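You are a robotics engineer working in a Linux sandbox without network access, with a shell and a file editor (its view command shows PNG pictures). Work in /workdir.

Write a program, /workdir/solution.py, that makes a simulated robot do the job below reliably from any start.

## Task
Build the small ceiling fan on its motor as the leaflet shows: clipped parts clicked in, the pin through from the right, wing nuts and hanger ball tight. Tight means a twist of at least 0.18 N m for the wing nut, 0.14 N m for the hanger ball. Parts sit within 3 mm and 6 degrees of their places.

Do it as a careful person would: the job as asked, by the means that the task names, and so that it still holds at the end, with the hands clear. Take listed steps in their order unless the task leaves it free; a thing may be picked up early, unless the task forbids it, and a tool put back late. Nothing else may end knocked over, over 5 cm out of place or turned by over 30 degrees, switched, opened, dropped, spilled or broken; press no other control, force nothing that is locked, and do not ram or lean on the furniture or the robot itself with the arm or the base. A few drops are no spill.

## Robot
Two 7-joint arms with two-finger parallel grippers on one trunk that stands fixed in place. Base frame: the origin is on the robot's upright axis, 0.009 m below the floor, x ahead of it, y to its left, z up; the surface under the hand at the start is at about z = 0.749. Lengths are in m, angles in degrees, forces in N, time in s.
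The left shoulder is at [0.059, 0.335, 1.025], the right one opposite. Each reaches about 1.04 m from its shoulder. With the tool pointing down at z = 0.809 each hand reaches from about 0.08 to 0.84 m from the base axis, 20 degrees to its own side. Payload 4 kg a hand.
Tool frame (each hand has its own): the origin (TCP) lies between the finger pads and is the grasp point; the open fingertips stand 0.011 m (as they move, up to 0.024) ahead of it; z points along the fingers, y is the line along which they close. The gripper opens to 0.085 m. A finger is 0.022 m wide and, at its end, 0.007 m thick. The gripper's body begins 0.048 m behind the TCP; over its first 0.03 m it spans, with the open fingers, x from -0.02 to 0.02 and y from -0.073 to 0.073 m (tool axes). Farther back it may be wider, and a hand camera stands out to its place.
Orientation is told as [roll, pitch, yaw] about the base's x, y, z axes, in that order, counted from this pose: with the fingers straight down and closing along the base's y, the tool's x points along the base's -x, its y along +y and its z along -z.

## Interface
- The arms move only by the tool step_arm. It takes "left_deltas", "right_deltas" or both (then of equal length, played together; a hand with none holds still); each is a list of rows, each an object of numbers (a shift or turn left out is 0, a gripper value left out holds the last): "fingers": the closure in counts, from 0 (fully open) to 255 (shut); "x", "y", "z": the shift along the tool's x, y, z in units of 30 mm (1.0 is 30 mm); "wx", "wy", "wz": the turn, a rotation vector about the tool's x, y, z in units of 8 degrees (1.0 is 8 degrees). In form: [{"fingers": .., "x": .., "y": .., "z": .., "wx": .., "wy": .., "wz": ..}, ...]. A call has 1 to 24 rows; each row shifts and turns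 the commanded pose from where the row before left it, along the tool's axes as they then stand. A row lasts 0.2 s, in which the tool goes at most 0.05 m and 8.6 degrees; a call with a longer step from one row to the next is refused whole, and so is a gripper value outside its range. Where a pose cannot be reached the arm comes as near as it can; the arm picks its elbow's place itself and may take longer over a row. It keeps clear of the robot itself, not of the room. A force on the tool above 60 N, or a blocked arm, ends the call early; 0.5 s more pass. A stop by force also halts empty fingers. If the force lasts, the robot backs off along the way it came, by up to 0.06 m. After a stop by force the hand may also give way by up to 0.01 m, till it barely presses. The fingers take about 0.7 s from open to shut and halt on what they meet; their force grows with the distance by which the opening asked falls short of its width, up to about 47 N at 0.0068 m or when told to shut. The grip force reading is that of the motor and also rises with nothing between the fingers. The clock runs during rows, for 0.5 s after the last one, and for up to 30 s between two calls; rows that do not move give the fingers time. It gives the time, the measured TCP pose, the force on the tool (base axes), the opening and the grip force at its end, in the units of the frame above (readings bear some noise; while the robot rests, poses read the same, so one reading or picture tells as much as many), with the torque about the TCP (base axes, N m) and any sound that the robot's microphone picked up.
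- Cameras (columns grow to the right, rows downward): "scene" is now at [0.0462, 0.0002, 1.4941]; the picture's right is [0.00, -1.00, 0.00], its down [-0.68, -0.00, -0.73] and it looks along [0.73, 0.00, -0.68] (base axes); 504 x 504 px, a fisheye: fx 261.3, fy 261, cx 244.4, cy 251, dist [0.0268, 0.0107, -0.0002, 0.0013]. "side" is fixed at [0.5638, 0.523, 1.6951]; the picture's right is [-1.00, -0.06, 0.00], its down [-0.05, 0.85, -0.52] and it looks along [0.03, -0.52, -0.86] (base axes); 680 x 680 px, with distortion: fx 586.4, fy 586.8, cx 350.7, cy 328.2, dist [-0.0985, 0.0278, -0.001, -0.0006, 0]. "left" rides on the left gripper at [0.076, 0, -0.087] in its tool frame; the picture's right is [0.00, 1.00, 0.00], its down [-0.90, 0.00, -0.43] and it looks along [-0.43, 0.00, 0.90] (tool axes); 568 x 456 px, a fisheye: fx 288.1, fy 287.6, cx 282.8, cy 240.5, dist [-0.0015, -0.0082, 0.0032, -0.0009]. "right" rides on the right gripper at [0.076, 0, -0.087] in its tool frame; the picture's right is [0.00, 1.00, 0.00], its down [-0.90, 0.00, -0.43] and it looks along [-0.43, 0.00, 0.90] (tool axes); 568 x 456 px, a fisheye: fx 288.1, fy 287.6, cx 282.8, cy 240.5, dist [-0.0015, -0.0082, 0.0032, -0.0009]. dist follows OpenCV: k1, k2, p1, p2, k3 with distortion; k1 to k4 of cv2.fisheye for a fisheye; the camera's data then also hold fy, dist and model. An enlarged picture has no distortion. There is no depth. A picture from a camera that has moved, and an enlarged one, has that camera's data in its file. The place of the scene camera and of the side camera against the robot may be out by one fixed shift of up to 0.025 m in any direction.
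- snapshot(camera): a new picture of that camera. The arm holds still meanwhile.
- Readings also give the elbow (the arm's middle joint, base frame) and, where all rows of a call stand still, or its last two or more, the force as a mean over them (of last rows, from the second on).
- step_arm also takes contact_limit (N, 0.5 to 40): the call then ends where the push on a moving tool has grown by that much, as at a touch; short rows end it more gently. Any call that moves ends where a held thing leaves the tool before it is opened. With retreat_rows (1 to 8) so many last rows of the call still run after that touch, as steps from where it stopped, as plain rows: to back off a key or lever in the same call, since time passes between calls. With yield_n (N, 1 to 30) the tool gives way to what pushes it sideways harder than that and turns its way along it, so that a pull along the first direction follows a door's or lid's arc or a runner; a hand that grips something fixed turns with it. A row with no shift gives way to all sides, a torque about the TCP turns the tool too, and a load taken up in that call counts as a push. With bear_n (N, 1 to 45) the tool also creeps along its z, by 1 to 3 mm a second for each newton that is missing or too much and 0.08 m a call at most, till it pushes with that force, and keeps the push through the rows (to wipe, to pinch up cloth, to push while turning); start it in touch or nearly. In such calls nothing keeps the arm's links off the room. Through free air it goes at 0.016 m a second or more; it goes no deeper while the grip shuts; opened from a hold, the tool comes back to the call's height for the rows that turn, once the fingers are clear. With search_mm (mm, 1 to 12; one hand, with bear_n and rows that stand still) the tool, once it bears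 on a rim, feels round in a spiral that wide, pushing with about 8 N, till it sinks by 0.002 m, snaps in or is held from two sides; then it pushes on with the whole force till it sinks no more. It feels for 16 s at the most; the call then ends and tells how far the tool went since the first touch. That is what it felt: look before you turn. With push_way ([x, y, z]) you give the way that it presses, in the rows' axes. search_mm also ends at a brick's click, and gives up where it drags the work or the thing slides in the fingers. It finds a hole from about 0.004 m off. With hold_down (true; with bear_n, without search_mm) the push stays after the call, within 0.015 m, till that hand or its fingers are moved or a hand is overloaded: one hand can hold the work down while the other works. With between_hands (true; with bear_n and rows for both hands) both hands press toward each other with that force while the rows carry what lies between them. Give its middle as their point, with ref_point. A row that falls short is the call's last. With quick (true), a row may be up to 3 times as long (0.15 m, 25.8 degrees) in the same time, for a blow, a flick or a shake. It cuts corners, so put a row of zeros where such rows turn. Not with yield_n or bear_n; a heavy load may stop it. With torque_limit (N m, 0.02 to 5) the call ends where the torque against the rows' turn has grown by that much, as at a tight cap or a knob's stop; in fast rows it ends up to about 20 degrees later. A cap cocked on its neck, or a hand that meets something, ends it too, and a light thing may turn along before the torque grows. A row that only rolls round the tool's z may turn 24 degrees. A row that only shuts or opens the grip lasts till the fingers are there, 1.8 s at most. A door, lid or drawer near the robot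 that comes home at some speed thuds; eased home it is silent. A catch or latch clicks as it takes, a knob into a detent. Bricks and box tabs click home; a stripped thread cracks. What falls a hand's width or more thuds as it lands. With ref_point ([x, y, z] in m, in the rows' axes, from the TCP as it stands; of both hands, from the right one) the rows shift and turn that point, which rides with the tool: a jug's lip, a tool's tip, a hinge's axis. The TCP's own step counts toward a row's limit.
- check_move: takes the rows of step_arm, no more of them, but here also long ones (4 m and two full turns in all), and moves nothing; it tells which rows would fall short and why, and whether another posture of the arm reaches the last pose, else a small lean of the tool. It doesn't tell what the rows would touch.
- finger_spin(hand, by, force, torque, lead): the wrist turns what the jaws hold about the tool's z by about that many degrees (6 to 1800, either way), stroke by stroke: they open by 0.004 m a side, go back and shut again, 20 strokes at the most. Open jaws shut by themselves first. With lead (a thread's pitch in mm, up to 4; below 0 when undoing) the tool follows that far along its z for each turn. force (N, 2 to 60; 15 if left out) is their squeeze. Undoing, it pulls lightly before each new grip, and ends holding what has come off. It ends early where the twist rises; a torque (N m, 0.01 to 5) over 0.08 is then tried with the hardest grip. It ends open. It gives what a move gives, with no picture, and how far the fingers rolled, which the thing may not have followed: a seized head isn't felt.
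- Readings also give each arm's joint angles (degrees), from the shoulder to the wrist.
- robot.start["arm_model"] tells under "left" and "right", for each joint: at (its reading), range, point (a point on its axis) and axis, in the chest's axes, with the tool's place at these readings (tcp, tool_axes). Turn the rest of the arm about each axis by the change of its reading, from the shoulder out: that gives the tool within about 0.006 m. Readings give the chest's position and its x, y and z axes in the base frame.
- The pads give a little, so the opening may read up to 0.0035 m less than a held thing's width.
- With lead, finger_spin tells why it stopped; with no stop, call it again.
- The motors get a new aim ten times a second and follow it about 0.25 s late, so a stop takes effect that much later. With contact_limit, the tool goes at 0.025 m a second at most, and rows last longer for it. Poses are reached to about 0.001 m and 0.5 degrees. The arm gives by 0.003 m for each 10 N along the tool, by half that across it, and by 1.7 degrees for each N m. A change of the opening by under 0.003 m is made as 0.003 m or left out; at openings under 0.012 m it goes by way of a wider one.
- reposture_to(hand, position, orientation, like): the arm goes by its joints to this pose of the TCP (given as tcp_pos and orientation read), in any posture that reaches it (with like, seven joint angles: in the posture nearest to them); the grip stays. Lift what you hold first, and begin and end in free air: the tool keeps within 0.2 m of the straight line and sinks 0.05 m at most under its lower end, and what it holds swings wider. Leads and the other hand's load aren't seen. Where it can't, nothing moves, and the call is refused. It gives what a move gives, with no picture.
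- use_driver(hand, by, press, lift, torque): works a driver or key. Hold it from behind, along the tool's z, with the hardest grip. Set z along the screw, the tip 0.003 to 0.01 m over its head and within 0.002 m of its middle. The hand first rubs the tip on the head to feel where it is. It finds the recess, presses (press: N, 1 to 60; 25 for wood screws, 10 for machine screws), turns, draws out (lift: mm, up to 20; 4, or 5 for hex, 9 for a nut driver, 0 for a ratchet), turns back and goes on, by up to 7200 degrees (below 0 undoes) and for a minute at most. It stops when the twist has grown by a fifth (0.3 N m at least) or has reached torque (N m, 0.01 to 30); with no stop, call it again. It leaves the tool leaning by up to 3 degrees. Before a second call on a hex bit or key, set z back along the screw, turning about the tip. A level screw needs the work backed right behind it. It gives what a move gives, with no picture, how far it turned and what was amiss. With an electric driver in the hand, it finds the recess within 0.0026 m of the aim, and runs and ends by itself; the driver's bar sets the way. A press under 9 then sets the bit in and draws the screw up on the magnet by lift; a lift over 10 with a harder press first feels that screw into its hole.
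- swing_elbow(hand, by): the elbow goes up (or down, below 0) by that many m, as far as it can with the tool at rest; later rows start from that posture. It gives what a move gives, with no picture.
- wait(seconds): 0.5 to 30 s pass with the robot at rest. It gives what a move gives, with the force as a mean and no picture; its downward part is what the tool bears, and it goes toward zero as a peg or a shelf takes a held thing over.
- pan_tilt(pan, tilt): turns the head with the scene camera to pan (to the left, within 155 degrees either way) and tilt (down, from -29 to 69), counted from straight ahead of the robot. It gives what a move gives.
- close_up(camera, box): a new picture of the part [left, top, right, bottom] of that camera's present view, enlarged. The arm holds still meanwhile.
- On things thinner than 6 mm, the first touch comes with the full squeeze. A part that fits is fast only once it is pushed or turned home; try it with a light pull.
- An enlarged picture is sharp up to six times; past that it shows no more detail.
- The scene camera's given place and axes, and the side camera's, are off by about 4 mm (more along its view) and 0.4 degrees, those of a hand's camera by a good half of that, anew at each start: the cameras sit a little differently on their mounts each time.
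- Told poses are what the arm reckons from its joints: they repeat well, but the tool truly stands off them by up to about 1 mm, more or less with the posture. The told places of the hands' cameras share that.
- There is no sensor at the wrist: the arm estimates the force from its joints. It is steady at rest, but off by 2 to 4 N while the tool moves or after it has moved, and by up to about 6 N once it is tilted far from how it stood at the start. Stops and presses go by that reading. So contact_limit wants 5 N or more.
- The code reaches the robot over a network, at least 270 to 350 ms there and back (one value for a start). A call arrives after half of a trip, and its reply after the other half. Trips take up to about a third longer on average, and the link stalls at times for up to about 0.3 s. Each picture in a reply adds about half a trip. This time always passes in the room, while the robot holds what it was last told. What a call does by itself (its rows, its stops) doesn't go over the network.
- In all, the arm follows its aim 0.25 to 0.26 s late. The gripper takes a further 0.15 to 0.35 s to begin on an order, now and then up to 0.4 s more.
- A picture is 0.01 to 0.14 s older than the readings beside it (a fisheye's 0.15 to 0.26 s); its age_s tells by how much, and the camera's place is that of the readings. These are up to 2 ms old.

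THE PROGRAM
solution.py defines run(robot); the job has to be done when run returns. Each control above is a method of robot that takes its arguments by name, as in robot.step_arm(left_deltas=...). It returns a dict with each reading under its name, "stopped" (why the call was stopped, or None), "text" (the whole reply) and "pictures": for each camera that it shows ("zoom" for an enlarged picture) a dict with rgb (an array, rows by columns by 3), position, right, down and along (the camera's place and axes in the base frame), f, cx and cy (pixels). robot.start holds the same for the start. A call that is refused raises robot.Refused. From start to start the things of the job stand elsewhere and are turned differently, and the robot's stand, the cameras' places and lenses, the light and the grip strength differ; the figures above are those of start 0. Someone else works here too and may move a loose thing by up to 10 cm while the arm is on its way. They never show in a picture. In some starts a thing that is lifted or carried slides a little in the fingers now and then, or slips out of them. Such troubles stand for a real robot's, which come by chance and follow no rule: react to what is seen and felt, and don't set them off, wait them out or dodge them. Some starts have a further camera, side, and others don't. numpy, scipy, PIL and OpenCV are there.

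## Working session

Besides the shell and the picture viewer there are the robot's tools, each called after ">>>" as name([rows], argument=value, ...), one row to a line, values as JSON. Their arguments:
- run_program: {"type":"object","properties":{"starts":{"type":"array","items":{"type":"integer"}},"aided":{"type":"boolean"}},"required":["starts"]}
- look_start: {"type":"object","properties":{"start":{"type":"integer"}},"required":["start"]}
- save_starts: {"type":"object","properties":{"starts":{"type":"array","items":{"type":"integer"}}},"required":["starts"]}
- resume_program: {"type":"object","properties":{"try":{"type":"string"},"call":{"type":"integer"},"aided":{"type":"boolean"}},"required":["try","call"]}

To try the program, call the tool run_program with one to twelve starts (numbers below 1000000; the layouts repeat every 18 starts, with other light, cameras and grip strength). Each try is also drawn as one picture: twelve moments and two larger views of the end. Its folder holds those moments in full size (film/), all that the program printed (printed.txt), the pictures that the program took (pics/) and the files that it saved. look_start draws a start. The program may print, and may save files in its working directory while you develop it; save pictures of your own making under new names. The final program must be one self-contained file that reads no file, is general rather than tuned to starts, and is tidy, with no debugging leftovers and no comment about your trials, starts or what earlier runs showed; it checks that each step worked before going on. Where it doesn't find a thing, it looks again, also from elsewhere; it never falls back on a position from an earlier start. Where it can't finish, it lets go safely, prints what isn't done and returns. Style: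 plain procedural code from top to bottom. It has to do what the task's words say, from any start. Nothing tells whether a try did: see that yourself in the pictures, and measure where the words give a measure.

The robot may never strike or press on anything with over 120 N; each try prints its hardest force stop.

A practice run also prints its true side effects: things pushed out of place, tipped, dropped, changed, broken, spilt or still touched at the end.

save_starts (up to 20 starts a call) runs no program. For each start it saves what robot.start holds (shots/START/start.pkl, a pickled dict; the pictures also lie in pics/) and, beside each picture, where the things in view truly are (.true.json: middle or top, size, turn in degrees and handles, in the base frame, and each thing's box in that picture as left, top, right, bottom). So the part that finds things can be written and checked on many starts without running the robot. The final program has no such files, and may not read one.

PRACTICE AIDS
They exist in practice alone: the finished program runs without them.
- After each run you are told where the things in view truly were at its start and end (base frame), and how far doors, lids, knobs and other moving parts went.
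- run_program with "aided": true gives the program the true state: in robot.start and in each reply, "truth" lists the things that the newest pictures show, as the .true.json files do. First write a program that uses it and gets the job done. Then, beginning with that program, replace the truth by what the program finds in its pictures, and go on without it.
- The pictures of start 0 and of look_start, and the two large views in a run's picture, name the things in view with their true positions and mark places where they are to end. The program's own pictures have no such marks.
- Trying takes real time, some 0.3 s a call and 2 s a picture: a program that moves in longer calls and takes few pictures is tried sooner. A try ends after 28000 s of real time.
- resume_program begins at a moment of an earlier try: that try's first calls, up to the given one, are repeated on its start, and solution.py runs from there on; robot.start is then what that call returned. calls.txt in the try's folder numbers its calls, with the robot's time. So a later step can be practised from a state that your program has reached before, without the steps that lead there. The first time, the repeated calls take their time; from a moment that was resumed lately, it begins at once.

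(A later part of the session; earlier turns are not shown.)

```bash
cd /workdir; ls dev; wc -l dev/*.py; cat dev/build.sh
```

```text
b0.py
build.sh
dv.py
e1.py
e2.py
g.py
lib0.py
m1.py
p1_core.py
p2_shapes.py
p3_models.py
p4_fit.py
p5_see.py
p6_move.py
p7_plan.py
sheet.py
t_plan.py
t_survey.py
u.py
x_util.py
   31 dev/b0.py
   72 dev/dv.py
   27 dev/e1.py
   34 dev/e2.py
   14 dev/g.py
   51 dev/lib0.py
   37 dev/m1.py
  228 dev/p1_core.py
   90 dev/p2_shapes.py
  159 dev/p3_models.py
  140 dev/p4_fit.py
  189 dev/p5_see.py
  245 dev/p6_move.py
  135 dev/p7_plan.py
   13 dev/sheet.py
   19 dev/t_plan.py
    6 dev/t_survey.py
   10 dev/u.py
   15 dev/x_util.py
 1515 total
#!/bin/bash
cd /workdir/dev; cat p[0-9]*.py "$@" > ../solution.py; python3 -m py_compile ../solution.py
```

```bash
cd /workdir/dev; cat p1_core.py p2_shapes.py
```

```text
"""Builds the small ceiling fan in the order of its leaflet.

Lengths are in mm and angles in degrees. A pose is a 4 x 4 matrix in the base frame.
"""
import warnings

import cv2
import numpy as np
from scipy import ndimage
from scipy.spatial.transform import Rotation

X, Y, Z = np.eye(3)
HANDS = ("right", "left")
STATE = {}


class Failed(Exception):
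    """A step did not work out; it may be tried again."""


# ---------------------------------------------------------------- poses

def second(pair):
    return pair[1]


def unit(v):
    return v / np.maximum(np.linalg.norm(v, axis=-1, keepdims=True), 1e-12)


def wrap(angle):
    return (angle + 180.0) % 360.0 - 180.0


def heading(v):
    return np.degrees(np.arctan2(v[..., 1], v[..., 0]))


def between(a, b):
    return np.degrees(np.arccos(np.clip(np.sum(unit(a) * unit(b), -1), -1, 1)))


def shift(x=0.0, y=0.0, z=0.0):
    pose = np.eye(4)
    pose[:3, 3] = x, y, z
    return pose


def turn(vector):
    pose = np.eye(4)
    pose[:3, :3] = cv2.Rodrigues(np.radians(np.asarray(vector, float)))[0]
    return pose


def turn_of(pose):
    return Rotation.from_matrix(pose[:3, :3]).as_rotvec(degrees=True)


def inverse(pose):
    return np.linalg.inv(pose)


def moved(pose, points):
    return np.asarray(points, float) @ pose[:3, :3].T + pose[:3, 3]


def swing(a, b):
    """The shortest turn that takes direction a to direction b."""
    axis = np.cross(a, b)
    return unit(axis if np.linalg.norm(axis) > 1e-9 else np.cross(a, [0.6, 0.64, 0.48])) * between(a, b)


def gap(a, b):
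    return np.linalg.norm(a[:3, 3] - b[:3, 3]), np.linalg.norm(turn_of(inverse(a) @ b))


# ---------------------------------------------------------------- the arms

DOWN = np.diag([-1.0, 1.0, -1.0, 1.0])
UPPER_ARM, FOREARM, HAND = 421.0, 314.3, 309.5


def call(name, **arguments):
    reply = getattr(STATE["robot"], name)(**arguments)
    if "left_tcp_pos" in reply:
        STATE["reading"] = reply
    return reply


def read(hand, name):
    return np.array(STATE["reading"][f"{hand}_{name}"], float)


def other(hand):
    return "left" if hand == "right" else "right"


def tool(hand):
    pose = shift(*1000 * read(hand, "tcp_pos"))
    pose[:3, :3] = Rotation.from_euler("xyz", read(hand, "orientation"), degrees=True).as_matrix()
    return pose @ DOWN


def opening(hand):
    return 1000 * float(read(hand, "grip_width"))


def fingertip(width):
    """How far the fingertips stand ahead of the TCP at this opening."""
    return np.sqrt(57.15 ** 2 - (width / 2 - 5.5) ** 2) - 32.9


def shoulder(hand):
    start = STATE["start"]
    point = np.array(start["arm_model"][hand]["point"][1]) @ np.array(start["chest axes"])
    return 1000 * (point + start["chest position"])


def posture(hand, poses):
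    """With the elbow up: the arm's stretch, the wrist's three angles and the elbow's place."""
    along, across = poses[..., :3, 2], poses[..., :3, 1]
    wrist = poses[..., :3, 3] - HAND * along - shoulder(hand)
    stretch = np.linalg.norm(wrist, axis=-1)
    hinge = unit(np.cross(Z, wrist))
    cosine = np.clip((UPPER_ARM ** 2 + stretch ** 2 - FOREARM ** 2) / (2 * UPPER_ARM * stretch), -1, 1)[..., None]
    elbow = UPPER_ARM * (cosine * unit(wrist) + np.sqrt(1 - cosine ** 2) * np.cross(unit(wrist), hinge))
    forearm = unit(wrist - elbow)
    bend_axis = unit(np.cross(forearm, along))

    def about(a, b, axis):
        return np.degrees(np.arctan2(np.sum(np.cross(a, b) * axis, -1), np.sum(a * b, -1)))

    return (stretch, about(hinge, bend_axis, forearm), between(forearm, along),
            about(bend_axis, -across, -along), elbow + shoulder(hand))


def strain(hand, poses):
    """0 for an easy pose, more near the joints' ends, infinite out of reach."""
    stretch, roll, bend, twist, _ = posture(hand, poses)
    shares = np.array([(stretch - 690) / 40, (340 - stretch) / 60, (bend - 98) / 15, (35 - bend) / 20,
                       (abs(roll) - 110) / 45, (abs(twist) - 135) / 33])
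    return np.where(shares.max(0) > 1, np.inf, np.sum(np.maximum(shares, 0) ** 2, 0))


def line(start, goal, pace=45.0):
    """Poses on the straight way to the goal, no more than one row apart."""
    distance, angle = gap(start, goal)
    count = int(max(distance / pace, angle / 8.3)) + 1
    return [shift(*(goal - start)[:3, 3] * t) @ start @ turn(turn_of(inverse(start) @ goal) * t)
            for t in np.arange(1, count + 1) / count]


def to_polar(hand, pose, twist):
    """A pose as the wrist's bearing and range from the shoulder, the height, two leans and the roll."""
    wrist = moved(pose, -HAND * Z) - shoulder(hand)
    local = turn(-Z * heading(wrist)) @ pose
    lean = swing(-Z, local[:3, 2])
    roll = heading((turn(-lean) @ local)[:3, 0])
    return np.array([heading(wrist), np.hypot(*wrist[:2]), pose[2, 3], *lean[:2], twist + wrap(roll - twist)])


def from_polar(hand, values):
    """The reverse, drawn in toward the shoulder where the arm would be too short."""
    bearing, span, height, lean_x, lean_y, roll = values
    pose = turn([lean_x, lean_y, 0]) @ turn(Z * (roll + 180)) @ DOWN
    rise = height - HAND * pose[2, 2] - shoulder(hand)[2]
    wrist = shift(min(span, np.sqrt(732 ** 2 - rise ** 2)), 0, rise)
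    return shift(*shoulder(hand)) @ turn(Z * bearing) @ wrist @ pose @ shift(0, 0, HAND)


def within_reach(hand, pose):
    return from_polar(hand, to_polar(hand, pose, 0))


def rows_along(start, path):
    rows = []
    for before, after in zip([start] + path[:-1], path):
        change = inverse(before) @ after
        values = [*change[:3, 3] / 30, *turn_of(change) / 8]
        rows.append(dict(zip(("x", "y", "z", "wx", "wy", "wz"), map(float, values))))
    return rows


def step(hand, rows, **options):
    return call("step_arm", **{f"{hand}_deltas": rows}, **options)


def follow(hand, path, **options):
    rows = rows_along(tool(hand), path)
    for first in range(0, len(rows), 24):
        reply = step(hand, rows[first:first + 24], **options)
        if reply["stopped"]:
            break
    return reply


def reach(hand, goal, tolerance=0.35):
    """Goes straight to a pose nearby and makes up for what the arm falls short."""
    for _ in range(3):
        distance, angle = gap(tool(hand), goal)
        if distance < tolerance and angle < 2 * tolerance:
            return
        if stopped := follow(hand, line(tool(hand), goal, 15))["stopped"]:
            raise Failed(stopped)
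    if gap(tool(hand), goal)[0] > 2.5 + tolerance:
        raise Failed("the arm fell short")


def jaws(width):
    return {"fingers": float(np.interp(width, [0, 24.8, 52.1, 85.3], [255, 180, 100, 0]))}


def fingers(hand, width):
    return step(hand, [jaws(width)])


def reposture(hand, goal):
    """Goes to the pose by the joints, to end with the elbow up."""
    stretch, roll, bend, twist, elbow = posture(hand, goal)
    side = 1 if hand == "right" else -1
    upper = elbow - shoulder(hand)
    fold = between(upper, goal[:3, 3] - HAND * goal[:3, 2] - elbow)
    like = [side * heading(upper), between(Z, upper), 0, fold, -side * roll, bend, side * twist]
    with warnings.catch_warnings():
        warnings.simplefilter("ignore")
        angles = Rotation.from_matrix((goal @ DOWN)[:3, :3]).as_euler("xyz", degrees=True)
    return call("reposture_to", hand=hand, position=(goal[:3, 3] / 1000).tolist(),
                orientation=angles.tolist(), like=[float(v) for v in like])


# ---------------------------------------------------------------- shapes

def loft(rings, caps=True):
    """The triangles, facing outward, of the solid through these rings of points."""
    rings = np.array(rings, float)
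    if caps:
        rings = np.concatenate([rings[:1] * 0 + rings[0].mean(0), rings, rings[:1] * 0 + rings[-1].mean(0)])
    a, d = rings[:-1], rings[1:]
    b, c = np.roll(a, -1, 1), np.roll(d, -1, 1)
    faces = np.concatenate([np.stack([a, b, c], 2), np.stack([a, c, d], 2)]).reshape(-1, 3, 3)
    faces = faces[np.linalg.norm(np.cross(faces[:, 1] - faces[:, 0], faces[:, 2] - faces[:, 0]), axis=1) > 1e-6]
    return faces if np.linalg.det(faces).sum() > 0 else faces[:, ::-1]


def circle(radius, count=24):
    angles = np.arange(count) * 2 * np.pi / count
    return radius * np.c_[np.cos(angles), np.sin(angles)]


def oblong(length, width, radius=0.0, steps=3):
    angles = np.radians([90 * quarter + a for quarter in range(4)
                         for a in (np.linspace(0.01, 89.99, steps) if radius else [45])])
    ways = np.c_[np.cos(angles), np.sin(angles)]
    return np.sign(ways) * [length / 2 - radius, width / 2 - radius] + radius * ways


def level(outline, z):
    return np.c_[outline, np.full(len(outline), z)]


def prism(outline, low, high):
    return loft([level(outline, low), level(outline, high)])


def box(x0, x1, y0, y1, z0, z1):
    return prism([(x0, y0), (x1, y0), (x1, y1), (x0, y1)], z0, z1)


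def rounded_box(length, width, height, radius):
    return loft([level(oblong(length - 2 * inset, width - 2 * inset, radius - 0.9 * inset), z)
                 for inset, z in [(radius, -height / 2), (0.3 * radius, 0.3 * radius - height / 2),
                                  (0, radius - height / 2), (0, height / 2 - radius),
                                  (0.3 * radius, height / 2 - 0.3 * radius), (radius, height / 2)]])


def lathe(profile, count=24):
    """A solid of revolution from (radius, z) pairs; a profile that ends where it began leaves a hole."""
    return loft([level(circle(r, count), z) for r, z in profile], caps=profile[0] != profile[-1])


def cloud_on(faces, spacing):
    """Points all over the triangles, about this far apart."""
    points = []
    for face in faces:
        count = int(1.5 * np.linalg.norm(face - np.roll(face, 1, 0), axis=1).max() / spacing) + 1
        i, j = np.triu_indices(count + 1)
        points.append(np.c_[i, j - i, count - j] @ face / count)
    points = np.concatenate([faces.reshape(-1, 3), *points])
    return points[np.unique(np.round(points / spacing) @ [1, 2e3, 4e6], return_index=True)[1]]


def shape(sharp=(), smooth=(), holes=(), spacing=1.0):
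    """A model for fitting: its triangles, and points on its edges with the normals on either side.

    Smooth solids show only their outline. Holes are (x, z, radius, facing) circles on flat faces.
    """
    edges = []
    for number, faces in enumerate([*sharp, *smooth]):
        normals = unit(np.cross(faces[:, 1] - faces[:, 0], faces[:, 2] - faces[:, 0]))
        open_edges = {}
        for face, keys, normal in zip(faces, np.round(faces, 5).tolist(), normals):
            for i in range(3):
                twin = open_edges.pop((*keys[i - 1], *keys[i]), None)
                if twin is None:
                    open_edges[(*keys[i], *keys[i - 1])] = normal
                elif twin @ normal < 0.9999:
                    edges.append((face[i], face[i - 1], normal, twin, number < len(sharp) and twin @ normal < 0.85))
    for x, z, radius, facing in holes:
        rim = level(circle(radius, 20) + [x, 0], z)
        edges += [(a, b, facing * Z, facing * Z, True) for a, b in zip(rim, np.roll(rim, 1, 0))]
    starts, ends, left, right, crease = map(np.array, zip(*edges))
    counts = np.maximum(np.round(np.linalg.norm(ends - starts, axis=1) / spacing), 1).astype(int)
    edge = np.repeat(np.arange(len(counts)), counts)
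    share = np.concatenate([(np.arange(n) + 0.5) / n for n in counts])[:, None]
    faces = np.concatenate([*sharp, *smooth])
    return {"faces": faces, "cloud": cloud_on(faces, 1.6 * spacing), "ways": unit(ends - starts)[edge],
            "points": starts[edge] + share * (ends - starts)[edge],
            "left": left[edge], "right": right[edge], "crease": crease[edge]}
```

```bash
cd /workdir/dev; cat p3_models.py
```

```text
# ---------------------------------------------------------------- the motor, its jig and the parts

MOTOR_HEIGHT, STUD_HEIGHT, DOWEL_PITCH = 53.0, 20.8, 17.5
ARMS = [turn(Z * angle) @ shift(86) for angle in (45, -45, 135, -135)]
ROD_STAND = shift(-35, -245, 6)


def socket(x, length, width, height, wall):
    steps = [(0, 0), (0, height), (wall, height), (2 * wall, height - 0.7 * wall), (2 * wall, 0), (0, 0)]
    return loft([level(oblong(length - inset, width - inset) + [x, 0], z) for inset, z in steps], caps=False)


def motor_shape():
    """The origin is the middle of the motor's top, with the black clip toward +x."""
    pegs = [moved(arm @ shift(x), lathe([(2.5, 0.1), (2.5, height - 1.5), (1.5, height)], 12))
            for arm in ARMS for x, height in ((-DOWEL_PITCH, 10.4), (0, STUD_HEIGHT), (DOWEL_PITCH, 10.4))]
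    sockets = [socket(0, 27.2, 17.1, 32, 3.4), socket(-26, 16.8, 30.8, 6, 2), socket(26, 16.8, 30.8, 6, 2)]
    irons = [moved(arm @ shift(-10.2, 0, -3), rounded_box(74, 29.8, 6, 0.8)) for arm in ARMS]
    housing = lathe([(54.6, -18), (54.6, -2.2), (53.9, -0.7), (52.4, 0.05)], 48)
    return shape(sockets + pegs, irons + [housing], spacing=1.5)


def jig_shape():
    """The cradle and the racks that are bolted down round it; the origin is on the bench under the motor."""
    def post(x, y, radius, height):
        return prism(circle(radius, 8) + [x, y], 0, height)

    spoke = [box(-30, 114, -10, 10, 0, 4), post(57, 0, 4, 8), post(102, 0, 4.5, 52),
             post(-27, 19.4, 4, 50), post(-27, -19.4, 4, 50)]
    cradle = [moved(arm, solid) for arm in ARMS for solid in spoke] + [lathe([(66, 0), (66, 5), (56, 5), (56, 36)])]
    blade_rack = [box(-182, 142, 252, 277, 0, 4), box(-182, 142, 376, 397, 0, 4)]
    for x in (-155, -65, 25, 115):
        blade_rack += [box(x - 12, x + 12, 245, 285, 0, 16), post(x, 387, 5, 15)]
    blade_rack += [post(x, y, 4, 8) for x in (-110, 70) for y in (265, 387)]
    clamp_rack = [box(103, 137, -430, -218, 0, 4), box(108, 114, -430, -218, 0, 14), box(126, 132, -430, -218, 0, 14)]
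    rod_stand = [box(-60, -10, -361, -225, 0, 4), box(-49, -21, -254, -236, 0, 30), post(-35, -286, 4, 8),
                 box(-43, -27, -324, -306, 0, 22), box(-38, -32, -341, -335, 0, 12)]
    return shape(cradle + blade_rack + clamp_rack + rod_stand, spacing=2)


def three_holes(thickness):
    return [(x, z, 2.95 if x else 3.35, facing) for x in (-DOWEL_PITCH, 0, DOWEL_PITCH)
            for z, facing in ((0, -1), (thickness, 1))]


def blade_shape():
    stations = [(-26, 22, 0), (31.6, 22, 0), (53, 27.7, 4.5), (74, 31.8, 9), (105, 35.6, 9), (130, 36.9, 9),
                (143, 36.55, 9), (154, 32.3, 9), (161.6, 23.1, 9), (164.1, 11.3, 9)]
    rings = [moved(shift(x, 0, 2.45) @ turn(X * twist) @ turn(Y * 90), level(oblong(4.9, 2 * half), 0))
             for x, half, twist in stations]
    return shape([loft(rings)], holes=three_holes(4.9), spacing=1.5)


def nut_shape():
    wing = [(6.6, 3.4), (14.8, 6.7), (15.6, 15.2), (13.9, 17.3), (9.3, 17.3), (5.1, 8.6)]
    return shape([lathe([(2.85, 0), (6.7, 0), (6.4, 8.05), (2.85, 8.05), (2.85, 0)]),
                  *(loft([[(x, side * y, z) for y, z in wing] for x in (-1.8, 1.8)]) for side in (1, -1))])


def block_shape(height, radius):
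    return shape(smooth=[moved(shift(0, 0, height / 2), rounded_box(12.2, 26, height, radius))])


def turned_shape(*profile):
    return shape([lathe([*profile, profile[0]], 36)], spacing=2)


def rod_shape():
    tube = [(9.3, 28), (10.4, 29), (10.4, 112.3), (9.3, 113.3), (5.8, 113.3), (5.8, 123.8), (4.8, 124.8)]
    return shape([lathe(tube), box(-9.5, 9.5, -4.5, 4.5, 0, 28)], spacing=1.5)


def pin_shape():
    profile = [(5.5, -14), (6.3, -13.2), (6.3, -0.6), (5.7, 0), (2.6, 0), (2.6, 29), (1.8, 30)]
    return shape([moved(turn(Y * 90), lathe(profile))])


def grips(anchor, width, leans, depths, spins=(0,), cost=0.0, seats=True, corners=True, skew=0):
    """Grips that close along the anchor's y, leaning about it, with the fingertips so deep past it.

    With corners, the anchor may also lie near a corner of the pads. Only grips that seat may fit the part.
    """
    return [{"pose": turn(Z * spin) @ anchor @ turn(Z * skew) @ turn(Y * lean) @ turn(Z * flip) @ DOWN
             @ shift(side * (11 - depth), 0, depth - fingertip(width)),
             "width": width, "span": width + abs(skew) / 2, "seats": seats, "cost": cost + 4 / depth + 0.3 * abs(side)}
            for spin in spins for lean in leans for flip in (0, 180) for depth in depths
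            for side in ((0, -1, 1) if corners else (0,))]


def part(model, colour, count, rests, holds, perch=0.0):
    """Rests are the turns in which the part can lie; perch is how high above the bench it mostly does."""
    corners = model["faces"].reshape(-1, 3)
    middle = (corners.min(0) + corners.max(0)) / 2
    poses = [turn(rest) @ shift(*-middle) for rest in rests]
    return {"model": model, "colour": colour, "count": count, "perch": perch, "middle": middle,
            "radius": np.linalg.norm(corners - middle, axis=1).max(),
            "grips": {key: np.array([hold[key] for hold in holds]) for key in holds[0]},
            "rests": [shift(0, 0, -moved(pose, corners)[:, 2].min()) @ pose for pose in poses]}


def span(limit, pitch=10):
    return range(-limit, limit + 1, pitch)


MOTOR, JIG = motor_shape(), jig_shape()
LEAFLET = shape([loft([[(0, y, 0), (220, y, 0), (150, y, 260)] for y in (-210, 210)])], spacing=6)
UPRIGHT, LYING, INVERTED = Y * 0, Y * 90, Y * 180
PARTS = {
    "blade": part(
        blade_shape(), "wood", 4, [X * -6], perch=8,
        holds=[hold for x in (17, 0, -14) for hold in grips(shift(x, 0, 4.5), 44, span(50), (3, 8), cost=(17 - x) / 40)]
        + grips(shift(128, 0, 4.5) @ turn(X * 9), 74, span(50), (3,), cost=1, seats=False)
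        + [hold for skew in (-24, -12, 12, 24) for hold in grips(shift(8, 0, 4.5), 44, span(50), (3,),
                                                                 cost=abs(skew) / 5, seats=False, skew=skew)]),
    "yoke cover": part(
        turned_shape((44.55, 0), (44.55, 30), (17.05, 44.2), (17.05, 55.3), (11.25, 55.3), (11.25, 42), (41.5, 28),
                     (41.5, 0)), "blue", 1, [UPRIGHT],
        grips(shift(0, 0, 52), 34, span(40), (5,), range(0, 180, 15), corners=False)),
    "canopy": part(
        turned_shape((11.6, 0), (22, 0), (43.9, 13.55), (48.05, 33.75), (45, 33.75), (41.6, 15.8), (21.7, 3),
                     (11.6, 3)), "blue", 1, [UPRIGHT],
        grips(shift(0, 45.8, 30) @ turn(X * -11), 4, span(20), (10,), range(0, 360, 15), corners=False)),
    "downrod": part(
        rod_shape(), "blue", 1, [LYING], grips(shift(0, 0, 98), 21, span(30), (14,), range(0, 180, 30), corners=False)),
    "clamp": part(
        shape([prism(oblong(49.8, 22, 8, 5), 0, 6)], holes=three_holes(6)), "blue", 4, [UPRIGHT], perch=14,
        holds=grips(shift(0, 0, 5.5), 22, span(40, 5), (3, 4.5))
        + grips(shift(0, 0, 5.5) @ turn(Z * 90), 50, span(40, 5), (3, 4.5), cost=0.5)),
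    "hanger ball": part(
        turned_shape((6.35, 0), (11.9, 0), (17.4, 5), (20, 12.2), (20, 24), (6.35, 24)), "black", 1, [UPRIGHT],
        grips(shift(0, 0, 18), 40, span(30), (8,), range(0, 180, 15), corners=False)),
    "capacitor": part(
        block_shape(21.9, 0.9), "black", 1, [LYING, UPRIGHT], grips(shift(0, 0, 17), 26, span(130), (3, 8))),
    "terminal block": part(
        block_shape(19.05, 1.2), "orange", 1, [LYING, UPRIGHT], grips(shift(0, 0, 16), 26, span(130), (3, 8))),
    "pin": part(pin_shape(), "brass", 1, [UPRIGHT], grips(shift(-7), 12.6, span(60), (3.5, 5))),
    "wing nut": part(nut_shape(), "steel", 4, [LYING, UPRIGHT], grips(shift(0, 0, 14), 31, span(150), (3.8, 5.5, 9))),
}


def gripper_boxes(width):
    """One half (y > 0) of the gripper in the tool frame, as rows of x0, x1, y0, y1, z0, z1."""
    pad, tip = width / 2, fingertip(width)
    return np.array([(-11, 11, pad, pad + 7.3, tip - 38, tip), (-9, 9, pad, pad + 12.5, tip - 38, tip - 6.5),
                     (-14, 14, pad, pad + 20, tip - 45, tip - 28), (-19.5, 19.5, pad, pad + 30, -50, tip - 38),
                     (-20, 20, 0, 64 + pad / 4.5, -80, -48), (-55, 20, 0, 19, -118, -80),
                     (-38, 38, 0, 64, -100, -78), (-40, 100, 0, 24, -118, -78), (-46, 82, 0, 46, -340, -100)])


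def gripper_solid(width):
    return np.concatenate([box(x0, x1, side * y0, side * y1, z0, z1)
                           for x0, x1, y0, y1, z0, z1 in gripper_boxes(width)[:5] for side in (1, -1)])


def gripper_points(width, count=2):
    return np.array([(x, side * y, z) for x0, x1, y0, y1, z0, z1 in gripper_boxes(width) for side in (1, -1)
                     for x in np.linspace(x0, x1, count) for y in (y0, y1) for z in np.linspace(z0, z1, count)])
```

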